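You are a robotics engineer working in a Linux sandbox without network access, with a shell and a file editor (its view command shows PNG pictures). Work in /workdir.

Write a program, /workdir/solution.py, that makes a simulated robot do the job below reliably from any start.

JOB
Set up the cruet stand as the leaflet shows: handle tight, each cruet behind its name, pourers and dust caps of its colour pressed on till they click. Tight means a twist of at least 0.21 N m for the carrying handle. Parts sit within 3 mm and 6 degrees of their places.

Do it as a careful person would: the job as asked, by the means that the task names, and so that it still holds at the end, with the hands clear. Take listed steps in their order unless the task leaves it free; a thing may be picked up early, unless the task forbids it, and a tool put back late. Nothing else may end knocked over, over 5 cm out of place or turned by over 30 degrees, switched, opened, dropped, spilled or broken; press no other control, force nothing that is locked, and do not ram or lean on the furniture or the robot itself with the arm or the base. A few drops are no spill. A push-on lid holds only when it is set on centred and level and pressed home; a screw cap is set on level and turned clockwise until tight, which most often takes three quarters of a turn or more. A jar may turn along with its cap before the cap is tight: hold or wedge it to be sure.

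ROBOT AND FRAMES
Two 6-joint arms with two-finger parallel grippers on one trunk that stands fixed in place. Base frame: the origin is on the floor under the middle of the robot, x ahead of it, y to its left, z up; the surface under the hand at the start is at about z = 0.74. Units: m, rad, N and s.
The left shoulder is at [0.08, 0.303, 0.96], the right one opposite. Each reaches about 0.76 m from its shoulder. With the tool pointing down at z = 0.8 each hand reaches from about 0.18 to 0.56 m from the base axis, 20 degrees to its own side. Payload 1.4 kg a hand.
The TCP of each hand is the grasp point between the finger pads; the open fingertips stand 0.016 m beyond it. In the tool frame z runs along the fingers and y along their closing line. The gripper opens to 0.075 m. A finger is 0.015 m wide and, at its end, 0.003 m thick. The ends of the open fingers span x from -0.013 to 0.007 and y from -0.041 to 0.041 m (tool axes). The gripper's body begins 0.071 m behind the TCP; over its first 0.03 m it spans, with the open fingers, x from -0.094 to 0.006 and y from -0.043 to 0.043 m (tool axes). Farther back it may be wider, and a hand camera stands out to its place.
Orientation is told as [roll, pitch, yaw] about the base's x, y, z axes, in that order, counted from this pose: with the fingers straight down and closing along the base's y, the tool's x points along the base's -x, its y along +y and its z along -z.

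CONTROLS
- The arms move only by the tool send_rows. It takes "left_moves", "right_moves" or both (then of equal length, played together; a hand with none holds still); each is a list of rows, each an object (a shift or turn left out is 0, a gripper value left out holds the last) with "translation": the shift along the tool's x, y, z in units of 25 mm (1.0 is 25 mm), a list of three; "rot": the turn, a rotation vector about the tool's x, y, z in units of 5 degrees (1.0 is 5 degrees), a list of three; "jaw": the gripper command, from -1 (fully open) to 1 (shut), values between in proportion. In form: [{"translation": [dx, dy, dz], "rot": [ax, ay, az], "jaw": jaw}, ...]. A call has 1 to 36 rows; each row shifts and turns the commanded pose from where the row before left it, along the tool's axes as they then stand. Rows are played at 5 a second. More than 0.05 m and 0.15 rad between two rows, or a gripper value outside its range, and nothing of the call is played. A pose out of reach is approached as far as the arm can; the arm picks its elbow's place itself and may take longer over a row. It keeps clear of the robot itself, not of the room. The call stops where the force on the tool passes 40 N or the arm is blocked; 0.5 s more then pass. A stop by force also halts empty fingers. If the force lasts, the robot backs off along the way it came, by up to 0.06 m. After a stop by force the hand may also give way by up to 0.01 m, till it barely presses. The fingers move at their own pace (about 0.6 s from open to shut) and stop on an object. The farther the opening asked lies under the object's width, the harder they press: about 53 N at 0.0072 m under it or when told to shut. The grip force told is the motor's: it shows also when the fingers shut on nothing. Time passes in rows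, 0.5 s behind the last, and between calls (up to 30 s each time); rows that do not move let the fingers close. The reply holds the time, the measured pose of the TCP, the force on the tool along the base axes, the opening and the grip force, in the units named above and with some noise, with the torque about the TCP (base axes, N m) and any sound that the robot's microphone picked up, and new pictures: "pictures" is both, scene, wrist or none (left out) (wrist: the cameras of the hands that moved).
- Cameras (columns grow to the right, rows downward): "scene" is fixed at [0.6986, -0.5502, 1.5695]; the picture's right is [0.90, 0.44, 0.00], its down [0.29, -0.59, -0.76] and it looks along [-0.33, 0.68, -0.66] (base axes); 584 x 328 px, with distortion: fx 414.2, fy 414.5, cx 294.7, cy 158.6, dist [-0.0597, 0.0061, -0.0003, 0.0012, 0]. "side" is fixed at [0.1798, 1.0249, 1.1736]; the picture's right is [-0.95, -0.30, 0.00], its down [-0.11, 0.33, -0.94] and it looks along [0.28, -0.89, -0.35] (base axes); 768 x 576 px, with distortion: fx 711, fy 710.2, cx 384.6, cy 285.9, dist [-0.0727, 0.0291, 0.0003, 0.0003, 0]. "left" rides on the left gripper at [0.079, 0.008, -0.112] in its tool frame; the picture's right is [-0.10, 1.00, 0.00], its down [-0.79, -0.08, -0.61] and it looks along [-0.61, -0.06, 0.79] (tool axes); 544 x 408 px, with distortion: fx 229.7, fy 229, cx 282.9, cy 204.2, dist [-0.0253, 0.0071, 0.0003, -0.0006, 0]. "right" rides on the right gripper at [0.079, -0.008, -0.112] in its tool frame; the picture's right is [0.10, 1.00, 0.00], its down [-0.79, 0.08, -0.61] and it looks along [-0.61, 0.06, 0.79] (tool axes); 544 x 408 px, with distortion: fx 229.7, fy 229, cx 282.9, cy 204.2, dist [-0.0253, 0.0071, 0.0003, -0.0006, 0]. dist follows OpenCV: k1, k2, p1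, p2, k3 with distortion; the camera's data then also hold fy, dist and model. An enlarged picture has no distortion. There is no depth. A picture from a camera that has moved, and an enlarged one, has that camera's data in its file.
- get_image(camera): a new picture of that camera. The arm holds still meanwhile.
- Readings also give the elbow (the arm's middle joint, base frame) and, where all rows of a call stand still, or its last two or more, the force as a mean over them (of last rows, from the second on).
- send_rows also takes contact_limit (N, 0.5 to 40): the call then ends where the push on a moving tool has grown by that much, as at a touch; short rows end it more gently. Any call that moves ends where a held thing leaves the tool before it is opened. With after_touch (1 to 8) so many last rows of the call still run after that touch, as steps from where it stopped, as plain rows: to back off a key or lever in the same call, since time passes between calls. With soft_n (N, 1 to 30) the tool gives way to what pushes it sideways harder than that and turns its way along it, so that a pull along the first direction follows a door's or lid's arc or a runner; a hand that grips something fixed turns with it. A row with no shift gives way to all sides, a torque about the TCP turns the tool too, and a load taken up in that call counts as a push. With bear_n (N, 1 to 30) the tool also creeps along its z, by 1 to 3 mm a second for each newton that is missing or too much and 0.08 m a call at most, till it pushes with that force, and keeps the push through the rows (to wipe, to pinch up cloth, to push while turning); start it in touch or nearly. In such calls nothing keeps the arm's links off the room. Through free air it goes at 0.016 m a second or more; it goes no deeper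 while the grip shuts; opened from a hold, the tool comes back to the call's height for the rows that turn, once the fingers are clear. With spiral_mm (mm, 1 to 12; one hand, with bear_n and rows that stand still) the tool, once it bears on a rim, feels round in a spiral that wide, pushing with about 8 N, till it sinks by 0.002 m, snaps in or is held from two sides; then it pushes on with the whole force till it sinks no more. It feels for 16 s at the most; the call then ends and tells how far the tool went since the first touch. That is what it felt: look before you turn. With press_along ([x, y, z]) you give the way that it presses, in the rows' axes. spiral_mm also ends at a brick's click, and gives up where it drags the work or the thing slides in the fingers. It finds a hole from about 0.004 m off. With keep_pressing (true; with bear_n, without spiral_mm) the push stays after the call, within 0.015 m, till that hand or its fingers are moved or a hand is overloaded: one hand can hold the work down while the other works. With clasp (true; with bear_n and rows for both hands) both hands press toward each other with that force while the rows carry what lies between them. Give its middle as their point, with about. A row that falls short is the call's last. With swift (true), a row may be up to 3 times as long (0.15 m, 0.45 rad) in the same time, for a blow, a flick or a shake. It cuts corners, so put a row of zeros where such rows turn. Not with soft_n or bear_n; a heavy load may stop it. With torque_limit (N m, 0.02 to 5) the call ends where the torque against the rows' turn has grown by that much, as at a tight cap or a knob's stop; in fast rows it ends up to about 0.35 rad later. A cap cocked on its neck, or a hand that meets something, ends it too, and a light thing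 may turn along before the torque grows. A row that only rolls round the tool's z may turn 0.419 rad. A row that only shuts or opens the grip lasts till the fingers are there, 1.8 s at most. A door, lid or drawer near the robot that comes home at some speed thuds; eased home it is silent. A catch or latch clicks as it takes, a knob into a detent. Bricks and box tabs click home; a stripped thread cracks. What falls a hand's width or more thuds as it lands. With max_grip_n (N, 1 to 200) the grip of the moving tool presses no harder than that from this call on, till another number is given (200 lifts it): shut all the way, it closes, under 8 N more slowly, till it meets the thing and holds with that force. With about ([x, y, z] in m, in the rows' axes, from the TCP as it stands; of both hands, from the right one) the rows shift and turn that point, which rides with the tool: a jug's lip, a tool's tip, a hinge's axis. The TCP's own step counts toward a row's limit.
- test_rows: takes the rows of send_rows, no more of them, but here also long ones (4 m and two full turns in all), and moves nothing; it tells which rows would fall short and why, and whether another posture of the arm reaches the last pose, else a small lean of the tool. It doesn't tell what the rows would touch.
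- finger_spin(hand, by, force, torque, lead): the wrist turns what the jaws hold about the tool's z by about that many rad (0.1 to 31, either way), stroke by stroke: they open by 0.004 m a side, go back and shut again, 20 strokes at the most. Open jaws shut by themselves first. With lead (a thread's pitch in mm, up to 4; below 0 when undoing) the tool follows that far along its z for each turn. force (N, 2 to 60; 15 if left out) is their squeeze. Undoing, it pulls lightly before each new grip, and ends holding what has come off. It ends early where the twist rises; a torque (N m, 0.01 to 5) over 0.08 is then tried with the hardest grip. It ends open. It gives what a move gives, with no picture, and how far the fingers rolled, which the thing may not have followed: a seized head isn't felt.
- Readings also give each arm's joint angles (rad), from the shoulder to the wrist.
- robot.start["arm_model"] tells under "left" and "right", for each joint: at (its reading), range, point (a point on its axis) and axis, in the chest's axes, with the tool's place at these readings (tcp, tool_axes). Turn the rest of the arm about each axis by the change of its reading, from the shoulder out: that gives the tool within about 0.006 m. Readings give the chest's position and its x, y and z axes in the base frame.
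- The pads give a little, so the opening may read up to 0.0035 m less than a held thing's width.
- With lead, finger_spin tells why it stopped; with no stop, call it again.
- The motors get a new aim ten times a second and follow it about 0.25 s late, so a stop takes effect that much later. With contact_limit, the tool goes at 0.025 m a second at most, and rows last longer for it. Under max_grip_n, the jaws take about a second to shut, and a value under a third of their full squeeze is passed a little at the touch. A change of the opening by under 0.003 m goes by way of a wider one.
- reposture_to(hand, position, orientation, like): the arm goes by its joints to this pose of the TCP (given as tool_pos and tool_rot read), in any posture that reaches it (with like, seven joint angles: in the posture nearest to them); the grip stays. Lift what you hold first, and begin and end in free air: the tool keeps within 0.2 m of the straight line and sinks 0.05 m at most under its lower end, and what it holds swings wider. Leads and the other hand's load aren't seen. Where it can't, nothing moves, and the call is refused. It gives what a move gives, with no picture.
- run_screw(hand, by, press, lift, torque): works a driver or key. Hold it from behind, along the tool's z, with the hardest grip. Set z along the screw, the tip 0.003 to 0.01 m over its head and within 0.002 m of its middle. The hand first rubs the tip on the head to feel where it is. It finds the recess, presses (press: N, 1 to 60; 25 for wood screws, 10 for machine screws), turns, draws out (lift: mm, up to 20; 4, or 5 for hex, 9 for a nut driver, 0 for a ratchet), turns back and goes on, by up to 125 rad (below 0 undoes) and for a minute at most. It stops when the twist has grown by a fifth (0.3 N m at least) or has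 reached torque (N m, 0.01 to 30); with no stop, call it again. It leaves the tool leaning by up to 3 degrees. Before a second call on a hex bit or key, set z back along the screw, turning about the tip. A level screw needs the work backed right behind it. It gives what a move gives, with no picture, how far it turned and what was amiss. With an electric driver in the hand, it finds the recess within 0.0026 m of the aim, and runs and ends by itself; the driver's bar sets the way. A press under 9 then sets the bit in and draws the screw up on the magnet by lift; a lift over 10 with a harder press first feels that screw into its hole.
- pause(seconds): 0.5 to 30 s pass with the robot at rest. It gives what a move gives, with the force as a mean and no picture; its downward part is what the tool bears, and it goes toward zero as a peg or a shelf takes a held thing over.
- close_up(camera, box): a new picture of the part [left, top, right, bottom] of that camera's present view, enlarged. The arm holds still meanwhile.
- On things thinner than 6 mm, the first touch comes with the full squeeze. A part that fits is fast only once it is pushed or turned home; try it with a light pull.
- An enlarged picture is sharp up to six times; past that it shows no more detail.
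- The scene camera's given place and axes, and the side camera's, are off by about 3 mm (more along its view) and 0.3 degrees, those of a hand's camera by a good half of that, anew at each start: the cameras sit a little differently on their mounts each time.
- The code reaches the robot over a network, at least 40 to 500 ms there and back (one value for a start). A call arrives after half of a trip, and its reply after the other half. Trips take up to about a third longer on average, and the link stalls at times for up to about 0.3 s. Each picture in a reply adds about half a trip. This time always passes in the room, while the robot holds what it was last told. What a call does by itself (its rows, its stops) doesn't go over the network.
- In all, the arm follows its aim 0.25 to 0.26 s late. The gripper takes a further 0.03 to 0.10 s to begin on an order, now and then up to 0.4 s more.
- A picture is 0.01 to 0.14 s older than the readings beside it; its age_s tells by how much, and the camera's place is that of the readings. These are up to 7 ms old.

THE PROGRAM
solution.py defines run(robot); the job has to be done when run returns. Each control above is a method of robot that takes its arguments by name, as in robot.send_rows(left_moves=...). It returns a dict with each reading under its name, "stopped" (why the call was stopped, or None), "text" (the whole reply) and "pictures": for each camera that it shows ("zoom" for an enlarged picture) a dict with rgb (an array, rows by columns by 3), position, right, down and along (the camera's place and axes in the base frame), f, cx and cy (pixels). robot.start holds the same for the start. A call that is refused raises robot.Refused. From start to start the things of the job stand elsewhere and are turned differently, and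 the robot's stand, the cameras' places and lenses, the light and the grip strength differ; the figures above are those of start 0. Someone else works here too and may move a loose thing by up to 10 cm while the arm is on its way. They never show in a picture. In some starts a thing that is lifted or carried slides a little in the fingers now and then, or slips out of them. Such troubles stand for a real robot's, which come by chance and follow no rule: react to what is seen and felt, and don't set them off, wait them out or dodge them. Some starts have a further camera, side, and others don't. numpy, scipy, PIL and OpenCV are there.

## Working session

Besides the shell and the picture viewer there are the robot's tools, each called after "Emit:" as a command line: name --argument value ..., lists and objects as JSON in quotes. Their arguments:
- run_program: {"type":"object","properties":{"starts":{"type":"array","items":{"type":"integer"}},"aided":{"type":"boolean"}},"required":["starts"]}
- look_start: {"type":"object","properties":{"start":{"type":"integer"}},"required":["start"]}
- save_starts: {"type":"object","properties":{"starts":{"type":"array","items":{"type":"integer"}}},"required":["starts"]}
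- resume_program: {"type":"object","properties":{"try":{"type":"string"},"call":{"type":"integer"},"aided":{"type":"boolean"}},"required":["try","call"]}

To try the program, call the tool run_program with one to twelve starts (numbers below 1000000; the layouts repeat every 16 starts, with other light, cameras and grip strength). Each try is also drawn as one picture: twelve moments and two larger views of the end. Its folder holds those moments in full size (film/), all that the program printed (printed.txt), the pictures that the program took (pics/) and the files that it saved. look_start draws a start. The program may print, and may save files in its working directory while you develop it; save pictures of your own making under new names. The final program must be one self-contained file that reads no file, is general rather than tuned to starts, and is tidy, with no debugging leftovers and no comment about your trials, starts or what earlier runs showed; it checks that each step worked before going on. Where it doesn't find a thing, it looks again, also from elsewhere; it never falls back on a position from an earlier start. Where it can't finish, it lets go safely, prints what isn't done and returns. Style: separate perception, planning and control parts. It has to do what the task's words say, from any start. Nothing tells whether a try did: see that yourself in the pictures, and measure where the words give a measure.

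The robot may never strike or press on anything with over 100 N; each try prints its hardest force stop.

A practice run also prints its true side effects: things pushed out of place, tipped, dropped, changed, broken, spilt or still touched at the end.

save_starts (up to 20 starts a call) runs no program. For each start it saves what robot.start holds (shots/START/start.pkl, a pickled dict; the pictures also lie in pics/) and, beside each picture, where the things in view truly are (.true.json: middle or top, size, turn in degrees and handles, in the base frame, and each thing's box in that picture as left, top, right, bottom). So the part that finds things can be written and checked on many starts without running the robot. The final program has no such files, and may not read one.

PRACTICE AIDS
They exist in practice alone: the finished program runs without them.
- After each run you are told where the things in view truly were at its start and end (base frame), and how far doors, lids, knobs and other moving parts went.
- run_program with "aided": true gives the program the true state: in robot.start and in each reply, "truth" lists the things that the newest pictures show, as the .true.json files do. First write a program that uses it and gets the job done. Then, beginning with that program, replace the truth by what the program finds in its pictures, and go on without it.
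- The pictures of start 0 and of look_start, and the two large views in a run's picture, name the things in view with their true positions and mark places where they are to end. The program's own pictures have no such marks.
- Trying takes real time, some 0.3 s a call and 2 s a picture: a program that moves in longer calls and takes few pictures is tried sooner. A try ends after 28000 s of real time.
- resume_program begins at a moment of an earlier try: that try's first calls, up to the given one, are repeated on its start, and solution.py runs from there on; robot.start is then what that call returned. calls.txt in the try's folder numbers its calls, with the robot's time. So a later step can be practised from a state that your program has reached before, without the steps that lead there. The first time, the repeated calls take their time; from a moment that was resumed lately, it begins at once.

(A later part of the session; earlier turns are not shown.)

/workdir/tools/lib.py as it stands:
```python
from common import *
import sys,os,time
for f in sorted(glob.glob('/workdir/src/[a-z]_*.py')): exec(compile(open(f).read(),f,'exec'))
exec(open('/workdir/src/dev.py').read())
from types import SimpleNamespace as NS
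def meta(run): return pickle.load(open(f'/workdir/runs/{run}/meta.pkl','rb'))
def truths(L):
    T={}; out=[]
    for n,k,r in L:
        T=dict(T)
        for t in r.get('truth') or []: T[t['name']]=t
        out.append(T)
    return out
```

```bash
cd /workdir && cat src/f_belief.py; cat tools/summ.py tools/ed.py tools/calls.py tools/show.py
```

```text
# ======================================================================================
# Perception: one Kalman filter over a tree of frames (arms, cameras, parts)
# ======================================================================================

def spread(shift, turn):
    """Covariance of a pose from standard deviations in mm and degrees."""
    return np.diag(np.r_[np.broadcast_to(shift, 3) * MM, np.broadcast_to(turn, 3) * DEG] ** 2)


def cross_matrix(v):
    return np.array([[0, -v[2], v[1]], [v[2], 0, -v[0]], [-v[1], v[0], 0]])


class Frame:
    """Something whose pose in its parent's frame is estimated."""

    def __init__(self, belief, parent, local, covariance, shape=None):
        self.belief, self.parent, self.local, self.shape = belief, parent, local, shape
        self.block = belief.add(self, covariance)

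    @property
    def parent_pose(self):
        return np.eye(4) if self.parent is None else self.parent.pose

    @property
    def pose(self):
        return self.parent_pose @ self.local

    @property
    def position(self):
        return self.pose[:3, 3]

    def attach(self, parent, local, covariance):
        self.parent, self.local = parent, local
        self.belief.fade(self.block, 0.0, covariance)

    def loosen(self, covariance):
        self.belief.fade(self.block, 1.0, covariance)

    def save(self):
        return self.local

    def restore(self, saved, step):
        self.local = nudged(saved, step)

    def own_twists(self):
        axes = self.parent_pose[:3, :3]
        return np.block([[axes, cross_matrix(self.position) @ axes], [np.zeros((3, 3)), axes]])

    def twists(self):
        """How the frame moves (velocity at the origin, turn) with each number of the filter's state."""
        total = np.zeros((6, len(self.belief.covariance))) if self.parent is None else self.parent.twists()
        total[:, self.block] += self.own_twists()
        return total


class Joints(Frame):
    """An arm's joints: each truly stands at its reading plus a lasting offset plus its gear's play."""

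    OFFSET = np.array([0.6, 0.8, 0.8, 3.5, 3.5, 3.5]) * DEG
    DRIFT = np.array([0.03, 0.06, 0.06, 0.08, 0.05, 0.04]) * DEG
    BACKLASH = np.array([0.15, 0.04, 0.04, 0.03, 0.05, 0.055]) * DEG
    SCATTER = np.array([0.06, 0.04, 0.04, 0.06, 0.05, 0.05]) * DEG

    def __init__(self, belief, parent, reading):
        self.reading, self.slack, self.error = reading, np.zeros(6), np.zeros(12)
        super().__init__(belief, parent, None, np.diag(np.r_[self.OFFSET, self.SCATTER + self.BACKLASH] ** 2))
        self.restore(self.error, 0)

    @property
    def offset(self):
        return self.error[:6] + self.error[6:] + self.slack

    def read(self, reading):
        change, self.reading = reading - self.reading, reading
        self.slack = np.clip(self.slack - change, -self.BACKLASH, self.BACKLASH)
        kept = np.r_[np.ones(6), np.exp(-np.abs(change) / (0.3 * DEG))]
        drift = self.DRIFT ** 2 * np.abs(change[:5]).sum()
        self.belief.fade(self.block, kept, np.diag(np.r_[drift, self.SCATTER ** 2 * (1 - kept[6:] ** 2)]))
        self.restore(self.error * kept, 0)

    def save(self):
        return self.error

    def restore(self, saved, step):
        self.error = saved + step
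        self.local, self.points, self.axes = arm_chain(self.reading + self.offset)

    def own_twists(self):
        points, axes = carry(self.parent_pose, self.points), self.axes @ self.parent_pose[:3, :3].T
        return np.tile(np.c_[np.cross(points, axes), axes].T, 2)


class Belief:
    """The frames with their joint covariance; pictures correct them."""

    def __init__(self):
        self.frames, self.covariance = [], np.zeros((0, 0))

    def add(self, frame, covariance):
        size = len(self.covariance)
        self.frames.append(frame)
        self.covariance = np.pad(self.covariance, (0, len(covariance)))
        self.covariance[size:, size:] = covariance
        return slice(size, len(self.covariance))

    def fade(self, block, kept, added):
        self.covariance[block, :] *= np.reshape(kept, (-1, 1))
        self.covariance[:, block] *= kept
        self.covariance[block, block] += added

    def doubt(self, frame, other, point):
        """Covariance of a point's place on one frame as seen from another."""
        moves = np.c_[np.eye(3), -cross_matrix(point)] @ (frame.twists() - other.twists())
        return moves @ self.covariance @ moves.T

    def save(self):
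        return [frame.save() for frame in self.frames], self.covariance.copy()

    def restore(self, saved, step=None):
        states, self.covariance = saved[0], saved[1].copy()
        for frame, state in zip(self.frames, states):
            frame.restore(state, np.zeros(frame.block.stop - frame.block.start) if step is None else step[frame.block])


class EdgeSet:
    """One body's outline in a view with the edges found near it, linear in the body's twist.

    Each picture may also show the body a little displaced, and its outline a little swollen."""

    def __init__(self, view, camera, body, scenery, covariance, limit):
        self.body = body
        self.outline = outline = Outline(view, body.shape, body.pose, scenery)
        self.moves = np.pad(body.twists() - camera.twists(), ((0, 1), (0, 0)))
        points = carry(body.pose, outline.local)
        self.depth = carry(inverse(view.pose), points)[:, 2]
        self.slopes = np.c_[self.gradient(view, points, outline.normal), outline.outward * view.f / self.depth]
        doubt = self.moves @ covariance @ self.moves.T
        self.doubt = np.sqrt(np.einsum('ni,ij,nj->n', self.slopes, doubt, self.slopes).max(initial=0))
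        self.reach = float(np.clip(3 * self.doubt + 4, 0, limit))
        self.noise = np.hypot(0.3, 0.05 * MM * view.f / self.depth) * np.sqrt(max(3.0, len(outline) / 25))
        self.information, self.pull = np.zeros((7, 7)), np.zeros(7)
        if len(outline):
            self.offsets, self.scores = outline.match(view, self.reach)
            blur = 0.1 * MM + 0.15 * self.depth.mean() / view.f
            sizes = np.diag([blur] * 3 + [0.1 * DEG] * 3 + [1.2 * blur])
            sizes[:3, 3:6] = cross_matrix(points.mean(axis=0)) @ sizes[3:6, 3:6]
            self.nuisance = sizes @ sizes.T

    @staticmethod
    def gradient(view, points, normals):
        local = carry(inverse(view.pose), points)
        push = np.c_[normals, -(normals * local[:, :2]).sum(axis=1) / local[:, 2]] * (view.f / local[:, 2:])
        push = push @ view.pose[:3, :3].T
        return np.c_[push, np.cross(points, push)]

    def equations(self, step, narrowing):
        """Normal equations for a further step, from the edge that suits each point best."""
        twist = self.moves @ step
        expected = self.slopes @ (twist + self.nuisance @ (self.pull - self.information @ twist))
        width = max(self.reach * narrowing, 0.8)
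        pick = (self.scores * np.exp(-0.5 * ((self.offsets - expected[:, None]) / (1.5 * width)) ** 2)).argmax(axis=1)
        found, self.score = (values[np.arange(len(pick)), pick] for values in (self.offsets, self.scores))
        self.misfit = found - expected
        self.weight = self.outline.trust * np.minimum(self.score / 0.3, 1) / (1 + (self.misfit / width) ** 2) ** 2
        weighted = self.slopes.T * (self.weight / self.noise ** 2)
        weighted = np.linalg.solve(np.eye(7) + weighted @ self.slopes @ self.nuisance, weighted)
        self.information, self.pull = weighted @ self.slopes, weighted @ found
        return self.moves.T @ self.information @ self.moves, self.moves.T @ self.pull

    def quality(self, view):
        """The share of the outline that was found where the fit puts it."""
        close = np.abs(self.misfit) < np.maximum(1.3, 0.4 * MM * view.f / self.depth)
        return float(self.outline.trust @ (close * np.minimum(self.score / 0.15, 1)) / self.outline.trust.sum())


def fit_view(belief, view, camera, bodies, scenery=()):
    """Corrects the belief so that the bodies' edges meet the picture's.

    scenery holds the frames that may hide them. Gives, for each body that shows, how well it fits."""
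    saved = belief.save()
    prior, size = saved[1], len(saved[1])
    step, covariance = np.zeros(size), prior

    def edge_set(body, limit):
        view.pose = camera.pose
        others = [(frame.shape, frame.pose) for frame in dict.fromkeys([*bodies, *scenery]) if frame is not body]
        return EdgeSet(view, camera, body, others, covariance, limit)

    def solve(information, pull):
        posterior = np.linalg.solve(np.eye(size) + prior @ information, prior)
        return posterior @ (pull + information @ step), (posterior + posterior.T) / 2

    for body in bodies:
        edges = edge_set(body, 4)
        if len(edges.outline) >= 12 and edges.doubt > 4:
            shift = edges.outline.best_shift(view, min(3.5 * edges.doubt, 0.2 * view.f))
            middle = np.tile(carry(body.pose, edges.outline.local).mean(axis=0), (2, 1))
            rows = EdgeSet.gradient(view, middle, np.eye(2)) @ edges.moves[:6]
            gain = covariance @ rows.T @ np.linalg.inv(rows @ covariance @ rows.T + 4 * np.eye(2))
            step, covariance = step + gain @ shift, covariance - gain @ rows @ covariance
            belief.restore(saved, step)
    sets = []
    for limit in (24, 12, 6, 4):
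        sets = [edges for edges in (edge_set(body, limit) for body in bodies) if len(edges.outline) >= 8]
        if not sets:
            belief.restore(saved)
            return {}
        new_step = step
        for narrowing in (0.6, 0.45, 0.33, 0.25, 0.2):
            terms = [edges.equations(new_step - step, narrowing) for edges in sets]
            new_step, posterior = solve(*(sum(column) for column in zip(*terms)))
        step = new_step
        belief.restore(saved, step)
    belief.covariance = posterior
    view.pose, view.edge_sets = camera.pose, sets
    return {edges.body: edges.quality(view) for edges in sets}
import sys,glob,re
for d in sorted(glob.glob(f'/workdir/runs/{sys.argv[1]}_start*'),key=lambda d:int(d.split('start')[1])):
    try: T=open(d+'/dbg.txt').read().split('\n')
    except: continue
    print('==',d.split('/')[-1],T[-2][:8], 'strokes',sum(bool(re.search(r'turn -> \d\d',l)) for l in T),'twists',[re.search(r'twist (\S+)',l)[1] for l in T if re.search(r'turn -> \d ',l)])
    cur=''
    for l in T:
        if '=====' in l: cur=l.split('===== ')[1]
        if 'SETBACK' in l and 'torque' not in l: print('   ',cur,'|',l[:130])
        m=re.search(r'insert -> (.*?) off \[(.*?)\] turn \[(.*?)\].*TRUE \(\[(.*?)\], (\d+)',l)
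        if m:
            t=[float(x) for x in m[4].split(',')]; e=[float(x) for x in m[2].split()]
            if max(map(abs,t))>1.9 or abs(t[2])>.5 or int(m[5])>1 or abs(e[2])>.9: print('   ',l[:150])
        if 'inspect' in l and '[]' not in l: print('   ',l)
    print('    wiggles',sum('wiggle' in l for l in T))
def sub(p,pairs):
    p='/workdir/'+p; s=open(p).read()
    for a,b in pairs:
        assert s.count(a)>=1,(p,a); s=s.replace(a,b)
    open(p,'w').write(s)
def between(p,a,b,new):
    p='/workdir/'+p; s=open(p).read(); i=s.index(a); j=len(s) if b is None else s.index(b,i); open(p,'w').write(s[:i]+new+s[j:])
from lib import *
run,a,b=sys.argv[1],int(sys.argv[2]),int(sys.argv[3])
L=pickle.load(open(f'/workdir/runs/{run}/log.pkl','rb'))
names=sys.argv[4:]
T=truths(L)
for i in range(a,b+1):
    n,k,r=L[i]
    h='left' if 'left_moves' in k or k.get('camera')=='left' else 'right'
    s=f'{i} {n} {k.get("camera",h)} '
    if h+'_moves' in k:
        rows=k[h+'_moves']; s+=f"rows {len(rows)} jaw {rows[0].get('jaw','')} t {r['time_s']} pos {r[h+'_tool_pos']} F {r[h+'_force']} w {r[h+'_gripper_width']} g {r[h+'_finger_force']} {r['stopped'] or ''} {r.get('heard','')}"
    for nm in names:
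        t=T[i].get(TRUE_NAMES[nm]); s+=f" | {t['centre']} {t['yaw']} {t['tilt']}"
    print(s)
from lib import *
run=sys.argv[1]; L=pickle.load(open(f'/workdir/runs/{run}/log.pkl','rb')); M=meta(run); ims=[]
for i in map(int,sys.argv[2:]):
    p=L[i][2]['pictures']; k=list(p)[0]; f=f'/workdir/runs/{run}/fit/{i:04d}.jpg'
    im=cv2.imread(f) if os.path.exists(f) else np.ascontiguousarray(p[k]['rgb'][:,:,2::-1])
    im=cv2.resize(im,(544,int(im.shape[0]*544/im.shape[1])))[:420]; im=np.pad(im,((0,420-im.shape[0]),(0,0),(0,0)))
    cv2.putText(im,f"{i} {L[i][1].get('camera')}",(5,20),0,.7,(0,255,255),2); ims.append(im)
while len(ims)%3: ims.append(ims[0]*0)
cv2.imwrite('/workdir/v/a.jpg',np.vstack([np.hstack(ims[i:i+3]) for i in range(0,len(ims),3)]))
```

```bash
cd /workdir && grep -n -A45 "===== green cruet" runs/013_start9/dbg.txt | cut -c1-220 | head -90; python tools/summ.py 013
```

```text
99:[207] mount ===== green cruet
100-[207] pick green cruet right tilt 0.90
101-[213] notice_moves -> []
102-[215]    fit right green cruet 0.87 [-2.   0.9  2.5]
103-[220]    fit right green cruet 0.89 [ 1.   0.5 -1. ]
104-[225]    fit right green cruet 0.94 [-2.3 -2.7  1.4]
105-[225] pick -> w 0.024
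106-[232]    fit right green cruet 0.83 [-0.1 -0.7  0.8] base 0.78 [-0.7 -0.4 -1. ] guard 0.78 [-0.5 -0.2 -1. ]
107-[233]    fit left green cruet 0.87 [ 1.5 -1.4  1.9] base 1.00 [ 1.2 -0.1  1. ] guard 0.84 [ 1.2 -0.2  1.1]
108-[233] bring_over -> green cruet off [-5.9  0.5 86.2] turn [-0.6 -0.4 -0. ] fast False TRUE ([2.4, -5.7, 84.8], 1, 41.0) 
109-[236]    fit right green cruet 0.85 [ 0.  -0.1  0.2] base 0.91 [0.3 0.9 0.9] guard 0.78 [0.2 0.8 0.9]
110-[237]    fit left green cruet 0.89 [-0.1  0.   0.4] base 1.00 [ 0.  -0.1  0.4] guard 0.81 [ 0.1 -0.1  0.5]
111-[241] enter -> green cruet off [ 0.5 -1.2 59.5] turn [ 0.8 -1.   0. ] fast False TRUE ([2.4, 2.3, 58.8], 1, 41.0) 
112-[243] press -> 4 0 F [-0.3, -0.5, 1.1]  green cruet off [-0.   0.  -0.4] turn [ 0.2  0.1 -0. ] fast False TRUE ([-0.6, 1.3, -1.2], 0, 42.0)
113-[244]    fit right green cruet 0.86 [ 0.  -0.1  0.1] base 0.97 [-0.2 -1.1 -1.5] guard 0.72 [ 0.1 -0.9 -1.6]
114-[245]    fit left green cruet 0.90 [ 0.1  0.  -0.1] base 0.98 [ 0.1 -0.1  0. ] guard 0.79 [ 0.1 -0.3  0.1]
115-[245] confirm_entry -> green cruet off [0.2 0.1 0.3] turn [-0.1  0.3  0. ] fast False TRUE ([-0.6, 1.3, -1.2], 0, 42.0) 
116-[245] bed -> green cruet off [0.2 0.1 0.3] turn [-0.1  0.3  0. ] fast False TRUE ([-0.6, 1.3, -1.2], 0, 42.0) 
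117-[249]    fit right green cruet 0.88 [ 0.5 -1.3 -0.8] base 0.96 [ 0.7 -0.3  0.2] guard 0.78 [ 0.6 -0.3  0.3]
118-[250]    fit left green cruet 0.89 [ 0.1  0.2 -0.4] base 0.98 [ 0.   0.1 -0.1] guard 0.81 [ 0.   0.  -0.1]
119-[250] insert -> green cruet off [-0.5 -1.2  0. ] turn [-0.1  0.3  0. ] fast False TRUE ([0.4, 0.3, -1.2], 0, 42.0) 
120-[250] mount -> 
121-[250] mount ===== red cruet
122-[250] pick red cruet left tilt 0.60
123-[254] notice_moves -> []
124-[256]    fit left red cruet 0.92 [0.7 1.  1.6]
125-[259]    fit left red cruet 0.95 [-0.6 -0.   0.1]
126-[264]    fit left red cruet 0.40 [0. 0. 0.]
127-[264]    fit left red cruet 0.97 [ -5.   -1.7 -20. ]
128-[264] pick -> w 0.0233
129-[265] SETBACK stopped in row 11 (left hand): the held thing left the tool; the commanded pose is now the measured one
130-[265] recover False
131-[273] notice_moves -> ['red cruet']
132-[277] choose red cruet ['right'] [([0.177, -0.027, 0.762], 90), ([0.181, -0.155, 0.762], 90)]
133-[278]    fit right red cruet 0.17 [0. 0. 0.]
134-[278]    fit right red cruet 0.14 [0. 0. 0.]
135-[278] find_again -> red cruet LOST [ 0.18 -0.03  0.76] lean 90 err [ 2620.2  9696.8 60762. ]
136-[284] choose red cruet ['left', 'right'] [([0.172, -0.046, 0.762], 90), ([0.183, 0.082, 0.762], 90)]
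137-[286]    fit left red cruet 0.05 [0. 0. 0.]
138-[286]    fit right red cruet 0.13 [0. 0. 0.]
139-[286]    fit left red cruet 0.23 [0. 0. 0.]
140-[286]    fit right red cruet 0.32 [0. 0. 0.]
141-[286] find_again -> red cruet LOST [0.18 0.08 0.76] lean 90 err [ 2618.8  9805.9 60762. ]
142-[292] choose red cruet ['right', 'left'] [([0.175, 0.049, 0.762], 90), ([0.177, 0.062, 0.762], 90), ([0.183, -0.079, 0.762], 90), ([0.181, -0.091, 0.762], 90)]
143-[294]    fit right red cruet 0.08 [0. 0. 0.]
144-[294]    fit left red cruet 0.24 [0. 0. 0.]
--
170:[314] mount ===== green cruet
171-[314] mount -> 
172-[314] mount ===== red cruet
173-[318] notice_moves -> ['red cruet']
174-[322] choose red cruet ['right', 'left'] [([0.175, -0.044, 0.762], 90), ([0.177, -0.069, 0.762], 90), ([0.186, 0.083, 0.762], 90), ([0.184, 0.107, 0.762], 90)]
175-[324]    fit right red cruet 0.27 [0. 0. 0.]
176-[324]    fit left red cruet 0.15 [0. 0. 0.]
177-[324]    fit right red cruet 0.23 [0. 0. 0.]
178-[324]    fit left red cruet 0.05 [0. 0. 0.]
179-[324]    fit right red cruet 0.28 [0. 0. 0.]
180-[324]    fit left red cruet 0.29 [0. 0. 0.]
181-[324]    fit right red cruet 0.13 [0. 0. 0.]
182-[324]    fit left red cruet 0.33 [0. 0. 0.]
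183-[324] find_again -> red cruet LOST [0.19 0.08 0.76] lean 90 err [ 2621.6  9807.3 60762. ]
184-[328] choose red cruet ['right', 'left'] [([0.176, -0.044, 0.762], 90), ([0.177, -0.063, 0.762], 90), ([0.188, 0.083, 0.762], 90), ([0.187, 0.102, 0.762], 90)]
185-[330]    fit right red cruet 0.13 [0. 0. 0.]
186-[330]    fit left red cruet 0.10 [0. 0. 0.]
187-[330]    fit right red cruet 0.21 [0. 0. 0.]
188-[330]    fit left red cruet 0.12 [0. 0. 0.]
189-[330]    fit right red cruet 0.28 [0. 0. 0.]
190-[330]    fit left red cruet 0.20 [0. 0. 0.]
191-[330]    fit right red cruet 0.28 [0. 0. 0.]
192-[330]    fit left red cruet 0.15 [0. 0. 0.]
193-[330] find_again -> red cruet LOST [0.19 0.08 0.76] lean 90 err [ 2623.   9807.3 60762. ]
194-[336] choose red cruet ['right', 'left'] [([0.177, 0.056, 0.762], 90), ([0.177, -0.059, 0.762], 90), ([0.184, -0.072, 0.762], 90), ([0.184, 0.044, 0.762], 90)]
195-[338]    fit right red cruet 0.25 [0. 0. 0.]
196-[338]    fit left red cruet 0.22 [0. 0. 0.]
197-[338]    fit right red cruet 0.16 [0. 0. 0.]
198-[338]    fit left red cruet 0.16 [0. 0. 0.]
199-[338]    fit right red cruet 0.15 [0. 0. 0.]
200-[338]    fit left red cruet 0.23 [0. 0. 0.]
201-[338]    fit right red cruet 0.25 [0. 0. 0.]
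202-[338]    fit left red cruet 0.21 [0. 0. 0.]
203-[338] choose red cruet ['scene', 'right'] [([0.178, 0.185, 0.762], 90), ([0.186, 0.313, 0.762], 90)]
204-[340]    fit scene red cruet 0.13 [0. 0. 0.]
205-[340]    fit right red cruet 0.26 [0. 0. 0.]
206-[340]    fit scene red cruet 0.24 [0. 0. 0.]
207-[340]    fit right red cruet 0.12 [0. 0. 0.]
208-[340] choose red cruet ['scene', 'right'] [([0.18, 0.239, 0.762], 90), ([0.184, 0.111, 0.762], 90)]
209-[342]    fit scene red cruet 0.23 [0. 0. 0.]
210-[342]    fit right red cruet 0.27 [0. 0. 0.]
211-[342]    fit scene red cruet 0.28 [0. 0. 0.]
212-[342]    fit right red cruet 0.14 [0. 0. 0.]
== 013_start0 [455] in strokes 13 twists ['0.33', '0.39', '0.46']
    [249] insert -> green cruet off [-0.1  0.8  0.4] turn [ 0.  0. -0.] fast False TRUE ([-0.3, -0.6, -1.2], 0, -71.0) 
    [286] insert -> red cruet off [-0.3  0.8  0.1] turn [ 0.   0.3 -0. ] fast False TRUE ([-0.3, -0.5, -1.2], 0, 170.0) 
    [334] insert -> green pourer off [ 0.  -0.  -1.1] turn [-0.1  0.2  0. ] fast True TRUE ([0.1, 0.7, 0.0], 0, -30.0) snap
    wiggles 0
== 013_start3 [489] in strokes 17 twists ['0.44', '0.24', '0.52']
    [279] insert -> green cruet off [-0.6  1.1  0.4] turn [-0.  -0.1  0. ] fast False TRUE ([-1.2, -0.5, -1.2], 0, -167.0) 
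    [322] insert -> red cruet off [-0.3  0.2  0. ] turn [ 0.6 -0.1  0. ] fast False TRUE ([-0.7, 0.2, -1.2], 0, 162.0) 
    wiggles 2
== 013_start5 [608] in strokes 10 twists ['0.02', '0.12', '0.07', '0.41', '0.51']
    [219] insert -> green cruet off [-0.6 -0.2  0.8] turn [ 1.4 -0.2 -0. ] fast False TRUE ([0.3, 0.2, -1.2], 0, -152.0) 
    [265] insert -> red cruet off [-0.9  0.6  0.4] turn [ 0.6 -0.2  0. ] fast False TRUE ([-0.1, 0.2, -1.2], 0, 73.0) 
    red pourer | [309] SETBACK something has been moved
    red pourer | [330] SETBACK the red pourer is not where it was
    red pourer | [347] SETBACK something has been moved
    red pourer | [364] SETBACK the red pourer is not where it was
    red pourer | [386] SETBACK the red pourer is not where it was
    red pourer | [402] SETBACK stopped in row 1 (right hand): the force on the tool passed its limit at 40 N (the readings are from after the stop)
    red pourer | [410] SETBACK something has been moved
    red pourer | [431] SETBACK the red pourer is not where it was
    [450] inspect -> ['red pourer', 'green cap', 'red cap']
    red pourer | [453] SETBACK something has been moved
    wiggles 1
== 013_start6 [426] in strokes 12 twists ['0.36', '0.52']
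    [212] insert -> green cruet off [0.2 0.9 0.2] turn [0.6 0.1 0. ] fast False TRUE ([0.9, 0.3, -1.2], 0, -132.0) 
    [252] insert -> red cruet off [-0.4 -0.4  0.3] turn [0.4 0.1 0. ] fast False TRUE ([-1.0, 0.8, -1.2], 0, -107.0) 
    wiggles 0
== 013_start8 [404] in strokes 10 twists ['0.35', '0.49']
    [194] insert -> green cruet off [ 1.3 -0.2  0. ] turn [ 0.6 -0.2  0. ] fast False TRUE ([0.5, -0.8, -1.2], 0, 111.0) 
    [248] insert -> red cruet off [-0.  -0.3  0.2] turn [ 0.2 -0.  -0. ] fast False TRUE ([-0.6, 0.3, -1.2], 0, 124.0) 
    wiggles 0
== 013_start9 [360] in strokes 15 twists ['0.38', '0.23', '0.41', '0.50']
    [250] insert -> green cruet off [-0.5 -1.2  0. ] turn [-0.1  0.3  0. ] fast False TRUE ([0.4, 0.3, -1.2], 0, 42.0) 
    red cruet | [265] SETBACK stopped in row 11 (left hand): the held thing left the tool; the commanded pose is now the measured one
    [314] inspect -> ['red cruet', 'green pourer', 'red pourer', 'green cap', 'red cap']
    [360] inspect -> ['red cruet', 'green pourer', 'red pourer', 'green cap', 'red cap']
    wiggles 0
== 013_start10 [531] in strokes 17 twists ['0.37', '0.45', '0.37', '0.48']
    [293] insert -> green cruet off [-0.4 -1.   0.1] turn [-0.1 -0.1 -0. ] fast False TRUE ([0.0, 1.4, -1.2], 0, 30.0) 
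    [332] insert -> red cruet off [-0.1  0.4  0.3] turn [-0.1  0.1 -0. ] fast False TRUE ([-0.3, -0.5, -1.2], 0, 38.0) 
    red cap | [459] SETBACK the red cap is not where it was
    red cap | [475] SETBACK something has been moved
    wiggles 3
== 013_start11 [493] in strokes 19 twists ['0.42', '0.64']
    [299] insert -> green cruet off [-1.   0.4  0.1] turn [0.1 0.2 0. ] fast False TRUE ([-0.9, -1.0, -1.2], 0, -103.0) 
    [337] insert -> red cruet off [-0.2 -0.1  0.1] turn [ 0.7 -0.1 -0. ] fast False TRUE ([0.1, 0.0, -1.2], 0, 68.0) 
    wiggles 1
== 013_start13 [491] in strokes 12 twists ['0.41', '0.45']
    handle | [77] SETBACK something has been moved
    [246] insert -> green cruet off [ 0.2 -0.7 -0.3] turn [0.6 0.  0. ] fast False TRUE ([-1.5, 0.7, -1.2], 0, -62.0) 
    red cruet | [261] SETBACK the red cruet does not show in the hand
    red cruet | [262] SETBACK stopped in row 2 (left hand): the held thing left the tool; the commanded pose is now the measured one
    [319] insert -> red cruet off [-0.2 -0.8  0.3] turn [ 0.1 -0.2  0. ] fast False TRUE ([0.3, 0.7, -1.2], 0, 119.0) 
    red pourer | [359] SETBACK something has been moved
    wiggles 3
== 013_start14 [520] in strokes 15 twists ['0.07', '0.09', '0.09', '0.23', '0.26', '0.56']
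    [258] insert -> green cruet off [-0.6 -0.8  0.3] turn [ 0.1  0.2 -0. ] fast False TRUE ([0.5, -0.7, -1.2], 0, -89.0) 
    [298] insert -> red cruet off [ 1.5  0.4 -0.5] turn [ 0.2 -0.1  0. ] fast False TRUE ([-1.3, 0.3, -1.2], 0, -97.0) 
    red pourer | [348] SETBACK something has been moved
    red pourer | [365] SETBACK something has been moved
    red cap | [462] SETBACK something has been moved
    wiggles 1
== 013_start15 [360] SE strokes 19 twists ['0.07', '0.10', '0.05', '0.08', '0.12', '0.12', '0.09', '0.09', '0.20', '0.19', '0.24', '0.56']
    [296] insert -> green cruet off [-0.8  0.1  0.5] turn [-0.1 -0.1  0. ] fast False TRUE ([-0.1, -0.4, -1.2], 0, -25.0) 
    red cruet | [327] SETBACK stopped in row 16 (left hand): the force on the tool passed its limit at 40 N (the readings are from after the stop)
    red cruet | [332] SETBACK the left hand has no free way
    red cruet | [337] SETBACK the left hand has no free way
    red cruet | [338] SETBACK the left hand has no free way
    red cruet | [343] SETBACK the left hand has no free way
    red cruet | [348] SETBACK the left hand has no free way
    red cruet | [349] SETBACK the left hand has no free way
    red cruet | [354] SETBACK the left hand has no free way
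    red cruet | [360] SETBACK the left hand has no free way
    wiggles 0
== 013_start18 [519] in strokes 15 twists ['0.39', '0.42', '0.46']
    [267] insert -> green cruet off [0.5 0.8 0.2] turn [ 0.6 -0.1  0. ] fast False TRUE ([0.1, 0.2, -1.2], 0, -125.0) 
    [308] insert -> red cruet off [-0.9 -0.1  0.1] turn [-0.1 -0.   0. ] fast False TRUE ([-0.3, 1.2, -1.2], 0, 163.0) 
    green pourer | [313] SETBACK something has been moved
    red cap | [483] SETBACK the red cap is not on its seat
    wiggles 2
```

```bash
cd /workdir && cat src/e_view.py src/g_search.py
```

```text
# ======================================================================================
# Perception: pictures, and fitting the models to their edges
# ======================================================================================

def colour_features(rgb):
    logs = np.log(np.maximum(rgb, 0) + 8)
    return np.stack([logs[..., 0] - logs[..., 1], logs[..., 2] - logs[..., 1], logs.mean(axis=-1)], axis=-1)


def colour_cast(rgb):
    """How the table's colour in this picture differs from the palette's; None if too little of it shows."""
    features = colour_features(cv2.blur(rgb.astype(np.float32), (5, 5))[::4, ::4]).reshape(-1, 3)
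    table = features[(features[:, 1] - features[:, 0] > 0.17) & (features[:, 1] > 0.07) & (features[:, 2] > 3.9)]
    if len(table) < 0.08 * len(features):
        return None
    return ((np.median(table, axis=0) - SURFACE_MEAN[SURFACE['table']]) * (0.8, 0.8, 0.6)).astype(np.float32)


def likeness(features, surface):
    """From 0 to 1: how well the colours suit the surface."""
    distance = (((features - SURFACE_MEAN[surface]) / SURFACE_SPREAD[surface]) ** 2).sum(axis=-1)
    return (1 + distance / 9) ** -2.5


class View:
    """A picture free of distortion, with the camera's pose (columns: right, down, along)."""

    def __init__(self, picture, cast=None):
        self.f, self.centre = float(picture['f']), np.array([picture['cx'], picture['cy']], float)
        rgb = np.ascontiguousarray(picture['rgb'][..., :3])
        if np.any(picture.get('dist', 0)):
            lens, ideal = (np.array([[self.f, 0, self.centre[0]], [0, fy, self.centre[1]], [0, 0, 1]])
                           for fy in (picture['fy'], self.f))
            rgb = cv2.undistort(rgb, lens, np.array(picture['dist'], float), None, ideal)
        self.size = np.array(rgb.shape[1::-1])
        self.rgb = rgb.astype(np.float32)
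        own_cast = colour_cast(rgb)
        self.cast = own_cast if own_cast is not None else np.zeros(3, np.float32) if cast is None else cast
        left, _, right = np.linalg.svd(np.array([picture['right'], picture['down'], picture['along']]).T)
        self.pose = pose_of(picture['position'], left @ right)
        self.blurred, self.maps, self.blind = {}, {}, np.inf

    def project(self, points):
        local = carry(inverse(self.pose), points)
        return self.centre + self.f * local[..., :2] / np.maximum(local[..., 2:], 0.01)

    def rays(self, pixels):
        flat = (np.asarray(pixels) - self.centre) / self.f
        return np.concatenate([flat, np.ones_like(flat[..., :1])], axis=-1) @ self.pose[:3, :3].T

    def on_plane(self, pixels, height):
        rays = self.rays(pixels)
        return self.pose[:3, 3] + rays * ((height - self.pose[2, 3]) / np.minimum(rays[..., 2:], -1e-3))

    def coarse_pixels(self, step):
        return np.stack(np.meshgrid(*(np.arange((step - 1) / 2, size, step) for size in self.size)), axis=-1)

    def enlarged(self, image):
        return cv2.resize(image.astype(np.float32), tuple(self.size), interpolation=cv2.INTER_NEAREST)

    def shows(self, pixels, margin=2):
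        return np.all((pixels >= margin) & (pixels <= self.size - 1 - margin), axis=-1)

    def pixel_size(self, point):
        return norm(point - self.pose[:3, 3]) / self.f

    def smooth(self, blur):
        if blur not in self.blurred:
            self.blurred[blur] = cv2.GaussianBlur(self.rgb, (0, 0), blur)
        return self.blurred[blur]

    def surface_map(self, surface):
        if surface not in self.maps:
            self.maps[surface] = likeness(colour_features(self.smooth(0.8)) - self.cast, surface).astype(np.float32)
        return self.maps[surface]


def sample(image, pixels):
    """The image's values at an array of pixel places."""
    flat = pixels.reshape(-1, 2).astype(np.float32)
    grid = np.resize(flat, (-(-len(flat) // 512), 512, 2))
    values = cv2.remap(image, grid, None, cv2.INTER_LINEAR, borderMode=cv2.BORDER_REPLICATE)
    return values.reshape(-1, *image.shape[2:])[:len(flat)].reshape(*pixels.shape[:-1], *image.shape[2:])


def cast_rays(view, pixels, bodies):
    """Depth and surface that the bodies, pairs of shape and pose, would show at these pixels."""
    rays = view.rays(pixels.reshape(-1, 2))
    depth, surface = np.full(len(rays), np.inf), np.full(len(rays), SURFACE['table'])
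    for shape, pose in bodies:
        eye, local = carry(inverse(pose), view.pose[:3, 3]), rays @ pose[:3, :3]
        near = np.nonzero(norm(np.cross(local, shape.middle - eye)) < 1.1 * shape.radius * norm(local))[0]
        if len(near):
            reach, hit = shape.cast(eye, local[near])
            surface[near] = np.where(reach < depth[near], hit, surface[near])
            depth[near] = np.minimum(reach, depth[near])
    return depth.reshape(pixels.shape[:-1]), surface.reshape(pixels.shape[:-1])


class Outline:
    """The edges of one body that a view should show, with the surfaces on their two sides."""

    def __init__(self, view, shape, pose, others=(), spacing=6):
        eye = carry(inverse(pose), view.pose[:3, 3])
        local, direction, trust = shape.edges(eye, spacing * view.pixel_size(pose[:3, 3]))
        points = carry(pose, local)
        pixels = view.project(points)
        tangent = view.project(carry(pose, local + direction * 1e-4)) - pixels
        normal = tangent[:, ::-1] * (1, -1) / np.maximum(norm(tangent), 1e-9)[:, None]
        depth = carry(inverse(view.pose), points)[:, 2]
        keep = np.nonzero(view.shows(pixels, 5) & (depth > 0.02))[0]
        across = np.array([-2.5, -0.15, 0.15, 2.5])[:, None, None]
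        seen, surface = cast_rays(view, pixels[keep] + across * normal[keep], [(shape, pose), *others])
        clean = (surface[0] == surface[1]) & (surface[2] == surface[3]) & (surface[1] != surface[2])
        clean &= np.abs(seen[1:3].min(axis=0) - depth[keep]) < 1.5 * MM + 5 * depth[keep] / view.f * 0.5
        keep = keep[clean]
        self.local, self.pixels, self.normal, self.trust = local[keep], pixels[keep], normal[keep], trust[keep]
        self.sides = surface[1:3, clean]
        self.open = np.isinf(seen[1:3, clean])
        self.outward = np.trunc(np.clip((seen[2, clean] - seen[1, clean]) / (3 * MM), -1, 1))

    def __len__(self):
        return len(self.local)

    def match(self, view, reach):
        """Offsets along the normals (pixels) and, for each edge point, how like its edge each offset looks."""
        step = 1.0 if reach <= 14 else 2.0
        offsets = np.arange(-np.ceil(reach / step) - 4, np.ceil(reach / step) + 5) * step
        line = self.pixels[:, None] + offsets[:, None] * self.normal[:, None]
        aside = (self.normal[:, ::-1] * (1, -1))[:, None] * 1.5 * step
        colours = sum(sample(view.smooth(0.8 * step), line + k * aside) for k in (-1, 0, 1)) / 3
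        features = colour_features(colours) - view.cast
        slope = norm(colours[:, 2:] - colours[:, :-2])[:, 2:-2]
        before, after = features[:, :-6], features[:, 6:]
        first, second = self.sides[:, :, None]
        slack = np.where(self.open, 0.35, 0.08)[:, :, None]
        suits = (slack[0] + (1 - slack[0]) * likeness(before, first)) * (slack[1] + (1 - slack[1]) * likeness(after, second))
        swapped = likeness(before, second) * likeness(after, first)
        score = suits * np.clip(2 * suits / (suits + swapped) - 0.9, 0, 1) * slope / (slope + 10)
        peak = (slope[:, 1:-1] >= slope[:, :-2]) & (slope[:, 1:-1] > slope[:, 2:]) & view.shows(line[:, 4:-4])
        bend = np.minimum(slope[:, :-2] - 2 * slope[:, 1:-1] + slope[:, 2:], -1e-6)
        fine = np.where(peak, 0.5 * (slope[:, :-2] - slope[:, 2:]) / bend, 0)
        return offsets[4:-4] + fine * step, score[:, 1:-1] * peak

    def best_shift(self, view, reach):
        """The shift in the picture, up to reach pixels, that suits the edges best."""
        step = max(1.5, reach / 22)
        steps = np.arange(-reach, reach + 1e-6, step)
        shifts = np.stack(np.meshgrid(steps, steps), axis=-1).reshape(-1, 2)
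        total = np.zeros(len(shifts))
        chosen = np.arange(len(self))[::max(1, len(self) // 120)]
        for side, sign in ((0, -1), (1, 1)):
            for surface in set(self.sides[side, chosen][~self.open[side, chosen]]):
                group = chosen[self.sides[side, chosen] == surface]
                chart = cv2.GaussianBlur(view.surface_map(surface), (0, 0), 0.6 * step)
                inward = sign * (1 + step) * self.normal[group, None]
                places = self.pixels[group, None] + shifts
                contrast = sample(chart, places + inward) - sample(chart, places - inward)
                total += self.trust[group] @ (np.maximum(contrast, -0.1) * view.shows(places))
        return shifts[np.argmax(total * (1 - 0.1 * (norm(shifts) / reach) ** 2))]


# ======================================================================================
# Perception: searching wide views for a thing
# ======================================================================================

SEARCH_AREA = np.array([[0.08, -0.75], [0.92, 0.75]])


def template(view, bodies):
    """Points that the bodies would show and points just beside them, with surfaces and signed weights."""
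    corners = view.project(np.vstack([carry(pose, shape.skin) for shape, pose in bodies]))
    low, high = np.clip([corners.min(axis=0), corners.max(axis=0)], -view.size, 2 * view.size)
    step = max(np.sqrt(np.prod(high - low) / 600), 0.8)
    gap = max(1.5, 2 / step)
    pixels = np.stack(np.meshgrid(*(np.arange(a - 2 * gap * step, b + 2 * gap * step, step) for a, b in zip(low, high))), axis=-1)
    depth, surface = cast_rays(view, pixels, bodies)
    if np.isinf(depth).all():
        return np.zeros((0, 3)), np.zeros(0, int), np.zeros(0)
    distance, nearest = distance_transform_edt(np.isinf(depth), return_indices=True)
    depth, surface = depth[tuple(nearest)], surface[tuple(nearest)]
    points = view.pose[:3, 3] + view.rays(pixels) * depth[..., None]
    groups = []
    for region, count, total in ((distance == 0, 130, 1), ((distance > 0.7 * gap) & (distance <= 2 * gap), 70, -2)):
        chosen = np.flatnonzero(region)
        chosen = chosen[np.linspace(0, len(chosen) - 1, min(count, len(chosen))).astype(int)]
        surfaces = surface.ravel()[chosen]
        weights = np.bincount(surfaces)[surfaces] ** -0.5
        groups.append((points.reshape(-1, 3)[chosen], surfaces, total * weights / weights.sum()))
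    return tuple(np.concatenate(column) for column in zip(*groups))


class Evidence:
    """What a wide view shows beyond the table and the known bodies."""

    def __init__(self, view, known):
        self.view, self.charts = view, {}
        depth, surface = cast_rays(view, view.coarse_pixels(2), known)
        self.depth = np.minimum(view.enlarged(depth), view.blind)
        self.explained = view.surface_map(SURFACE['table'])
        for shown in np.unique(surface):
            region = view.enlarged(cv2.dilate(np.uint8(surface == shown), np.ones((3, 3))))
            self.explained = np.maximum(self.explained, region * view.surface_map(shown))

    def chart(self, surface):
        """How much better the surface explains each pixel than what is known does."""
        if surface not in self.charts:
            self.charts[surface] = self.view.surface_map(surface) - self.explained
        return self.charts[surface]

    def lookup(self, points):
        """The points' pixels (row, column) and whether they are in plain sight."""
        local = carry(inverse(self.view.pose), points)
        pixels = self.view.centre + self.view.f * local[..., :2] / np.maximum(local[..., 2:], 0.01)
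        columns, rows = np.moveaxis(np.clip(pixels + 0.5, 0, self.view.size - 1).astype(int), -1, 0)
        return rows, columns, self.view.shows(pixels) & (local[..., 2] > 0.03) & (local[..., 2] < self.depth[rows, columns] + 0.004)

    def promise(self, surface, points, size):
        """How much a patch of the surface of about that size (m) stands out at each point."""
        blur = np.clip(size / self.view.pixel_size(points.mean(axis=0)), 1, 20)
        near, far = (cv2.GaussianBlur(np.maximum(self.chart(surface), 0), (0, 0), k * blur) for k in (1, 3))
        rows, columns, seen = self.lookup(points)
        return seen * np.maximum(near - 0.8 * far, 0)[rows, columns]

    def scores(self, bodies, shifts):
        """For each shift of the bodies, from -1 (bare table) to 1: how plainly the view shows them there."""
        points, surfaces, weights = template(self.view, bodies)
        rows, columns, seen = self.lookup(points + shifts[:, None])
        values = np.zeros(seen.shape, np.float32)
        for surface in np.unique(surfaces):
            group = surfaces == surface
            values[:, group] = self.chart(surface)[rows[:, group], columns[:, group]]
        return (np.where(weights > 0, values, np.maximum(values, 0)) * seen) @ weights


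def square_grid(low, high, step):
    ticks = [np.arange(a, b + 1e-9, step) for a, b in zip(low, high)]
    return np.stack(np.meshgrid(*ticks, [0.0]), axis=-1).reshape(-1, 3)


def search(evidences, kind, rest, area=SEARCH_AREA, riders=()):
    """The best scores in the area, each with its pose, for a thing that rests in a given way.

    rest is its pose with its middle over the origin; riders are the shapes on it with their poses in its frame."""
    step = max(0.12 * kind.shape.radius, 3 * MM)
    first, last = kind.facing if lean_of(rest) < 0.5 else (0, 2 * np.pi)
    yaws = np.arange(first, last + 1e-6, 15 * DEG)

    def best_of(places, yaws, chosen):
        centre, found = places.mean(axis=0), []
        for yaw in yaws:
            pose = pose_of(centre, rot_z(yaw)) @ rest
            bodies = [(kind.shape, pose)] + [(shape, pose @ local) for shape, local in riders]
            scores = sum(evidences[index].scores(bodies, places - centre) for index in chosen)
            found.append((scores.max(), tuple(places[scores.argmax()]), yaw))
        return max(found)

    places = square_grid(*area, step)
    promises = np.array([evidence.promise(kind.key, places + UP * carry(rest, kind.mark)[2], 2 * step) for evidence in evidences])
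    promise = promises.sum(axis=0)
    cells = np.unique(np.floor(places / max(0.12, 8 * step)), axis=0, return_inverse=True)[1].ravel()
    likely = promise >= 0.15 * promise.max()
    rough = []
    for cell in sorted(np.unique(cells[likely]), key=lambda cell: promise[cells == cell].max())[-20:]:
        within = likely & (cells == cell)
        rough.append(best_of(places[within], yaws, np.argsort(promises[:, within].max(axis=1))[-3:]))
    results = []
    for found in sorted(rough)[-4:]:
        for share in (1 / 2, 1 / 6):
            _, place, yaw = found
            turns = yaw + np.arange(-2, 3) * share * 10 * DEG if len(yaws) > 1 else yaws
            found = best_of(square_grid((-3, -3), (3, 3), 1) * share * step + place, turns, range(len(evidences)))
        results.append((found[0], pose_of(found[1], rot_z(found[2])) @ rest))
    return sorted(results, key=lambda result: -result[0])
```

```bash
cd /workdir/tools && python calls.py 013_start9 259 268 'red cruet' | cut -c1-330; python calls.py 013_start13 256 264 'red cruet' | cut -c1-330; python calls.py 013_start15 318 330 'red cruet' | cut -c1-330
```

```text
259 close_up left  | [0.402, 0.401, 0.804] -148.0 0
260 send_rows left rows 2 jaw  t 447.9 pos [0.3973, 0.4008, 0.867] F [0.1, 1.7, 1.7] w 0.0435 g 0.0   | [0.402, 0.401, 0.804] -148.0 0
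261 send_rows left rows 1 jaw  t 448.7 pos [0.3965, 0.4002, 0.8633] F [-2.5, -0.1, -0.1] w 0.0435 g 0.0   | [0.402, 0.401, 0.804] -148.0 0
262 send_rows left rows 1 jaw 1.0 t 449.9 pos [0.3974, 0.4004, 0.8636] F [-1.2, -0.4, -0.7] w 0.0242 g 51.1   | [0.402, 0.401, 0.804] -148.0 0
263 send_rows left rows 5 jaw  t 451.5 pos [0.3988, 0.4016, 0.8849] F [2.3, 0.7, -2.5] w 0.0233 g 51.3   | [0.401, 0.4, 0.805] -155.0 1
264 close_up left  | [0.401, 0.4, 0.805] -155.0 1
265 send_rows left rows 11 jaw  t 455.1 pos [0.3963, 0.1949, 0.9942] F [2.5, -0.1, -0.3] w 0.0 g 36.8 stopped in row 11 (left hand): the held thing left the tool; the commanded pose is now the measured one  | [0.302, 0.186, 0.762] -33.0 90
266 send_rows left rows 2 jaw  t 456.1 pos [0.3972, 0.1931, 0.995] F [0.5, -0.4, -0.9] w 0.0 g 37.6   | [0.13, 0.283, 0.39] 97.0 134
267 send_rows left rows 2 jaw  t 457.1 pos [0.3979, 0.1917, 0.9953] F [2.0, 0.1, 1.2] w 0.0 g 37.1  crash | [-2.441, -9.788, -60.0] 100.0 90
268 send_rows left rows 1 jaw 0.013333333333333197 t 458.3 pos [0.3975, 0.1915, 0.9951] F [0.9, -0.2, 0.0] w 0.037 g 0.0   | [-2.441, -9.788, -60.0] 100.0 90
256 close_up left  | [0.371, 0.408, 0.804] -179.0 0
257 send_rows left rows 2 jaw  t 428.0 pos [0.3742, 0.4116, 0.8691] F [-0.1, 1.0, 1.1] w 0.043 g 0.1   | [0.371, 0.408, 0.804] -179.0 0
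258 send_rows left rows 1 jaw  t 428.7 pos [0.3741, 0.4099, 0.8672] F [-2.7, -0.6, 0.1] w 0.043 g 0.1   | [0.371, 0.408, 0.804] -179.0 0
259 send_rows left rows 1 jaw  t 429.5 pos [0.375, 0.4125, 0.8677] F [-2.8, -2.0, 0.1] w 0.043 g 0.0   | [0.371, 0.408, 0.804] -179.0 0
260 send_rows left rows 1 jaw 1.0 t 430.4 pos [0.3755, 0.4129, 0.8681] F [-1.1, -0.7, 0.4] w 0.0241 g 56.1   | [0.372, 0.408, 0.804] -179.0 1
261 send_rows left rows 5 jaw  t 432.0 pos [0.3759, 0.4118, 0.89] F [-0.1, -0.3, -2.0] w 0.0 g 29.2   | [0.372, 0.407, 0.804] 176.0 0
262 send_rows left rows 2 jaw  t 433.1 pos [0.3758, 0.4124, 0.8902] F [-1.0, -1.0, -0.1] w 0.0 g 42.7 stopped in row 2 (left hand): the held thing left the tool; the commanded pose is now the measured one  | [0.372, 0.407, 0.804] 176.0 0
263 send_rows left rows 2 jaw  t 434.0 pos [0.3768, 0.4107, 0.8905] F [-0.8, 1.0, -0.3] w 0.0 g 43.2   | [0.372, 0.407, 0.804] 176.0 0
264 send_rows left rows 2 jaw  t 435.0 pos [0.378, 0.4112, 0.8903] F [0.3, 0.0, -0.1] w 0.0 g 42.7   | [0.372, 0.407, 0.804] 176.0 0
318 close_up right  | [0.466, 0.08, 0.904] -114.0 1
319 send_rows left rows 2 jaw  t 500.4 pos [0.4611, 0.0776, 0.9566] F [-1.4, 1.1, -2.1] w 0.0244 g 51.9   | [0.465, 0.081, 0.892] -114.0 2
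320 send_rows left rows 1 jaw  t 501.2 pos [0.46, 0.0778, 0.9542] F [5.6, -3.7, 0.2] w 0.0244 g 51.5   | [0.465, 0.081, 0.889] -114.0 0
321 close_up left  | [0.465, 0.081, 0.889] -114.0 0
322 close_up right  | [0.465, 0.081, 0.889] -114.0 0
323 send_rows left rows 1 jaw  t 503.1 pos [0.4592, 0.0768, 0.9526] F [1.0, 0.6, 0.3] w 0.0244 g 52.1   | [0.465, 0.08, 0.888] -114.0 0
324 send_rows left rows 1 jaw  t 503.9 pos [0.4574, 0.0776, 0.9509] F [2.4, -1.0, -1.3] w 0.0244 g 51.7   | [0.463, 0.081, 0.886] -114.0 1
325 send_rows left rows 1 jaw  t 504.7 pos [0.4585, 0.0774, 0.9537] F [-0.4, 0.7, -2.2] w 0.0244 g 51.8   | [0.464, 0.08, 0.888] -114.0 0
326 send_rows left rows 3 jaw  t 505.9 pos [0.461, 0.0758, 0.9458] F [-3.8, 2.3, -2.1] w 0.0244 g 52.0   | [0.465, 0.079, 0.881] -114.0 1
327 send_rows left rows 16 jaw  t 509.9 pos [0.4689, 0.0737, 0.8899] F [-0.8, 0.3, 0.6] w 0.0244 g 51.5 stopped in row 16 (left hand): the force on the tool passed its limit at 40 N (the readings are from after the stop); the commanded pose is now the measured one  | [0.466, 0.08, 0.826] -118.0 10
328 send_rows left rows 2 jaw  t 511.0 pos [0.4692, 0.0736, 0.8908] F [4.4, -1.5, -0.3] w 0.0241 g 52.1   | [0.466, 0.08, 0.826] -118.0 10
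329 get_image scene  | [0.466, 0.08, 0.826] -118.0 10
330 get_image side  | [0.466, 0.08, 0.826] -118.0 10
```

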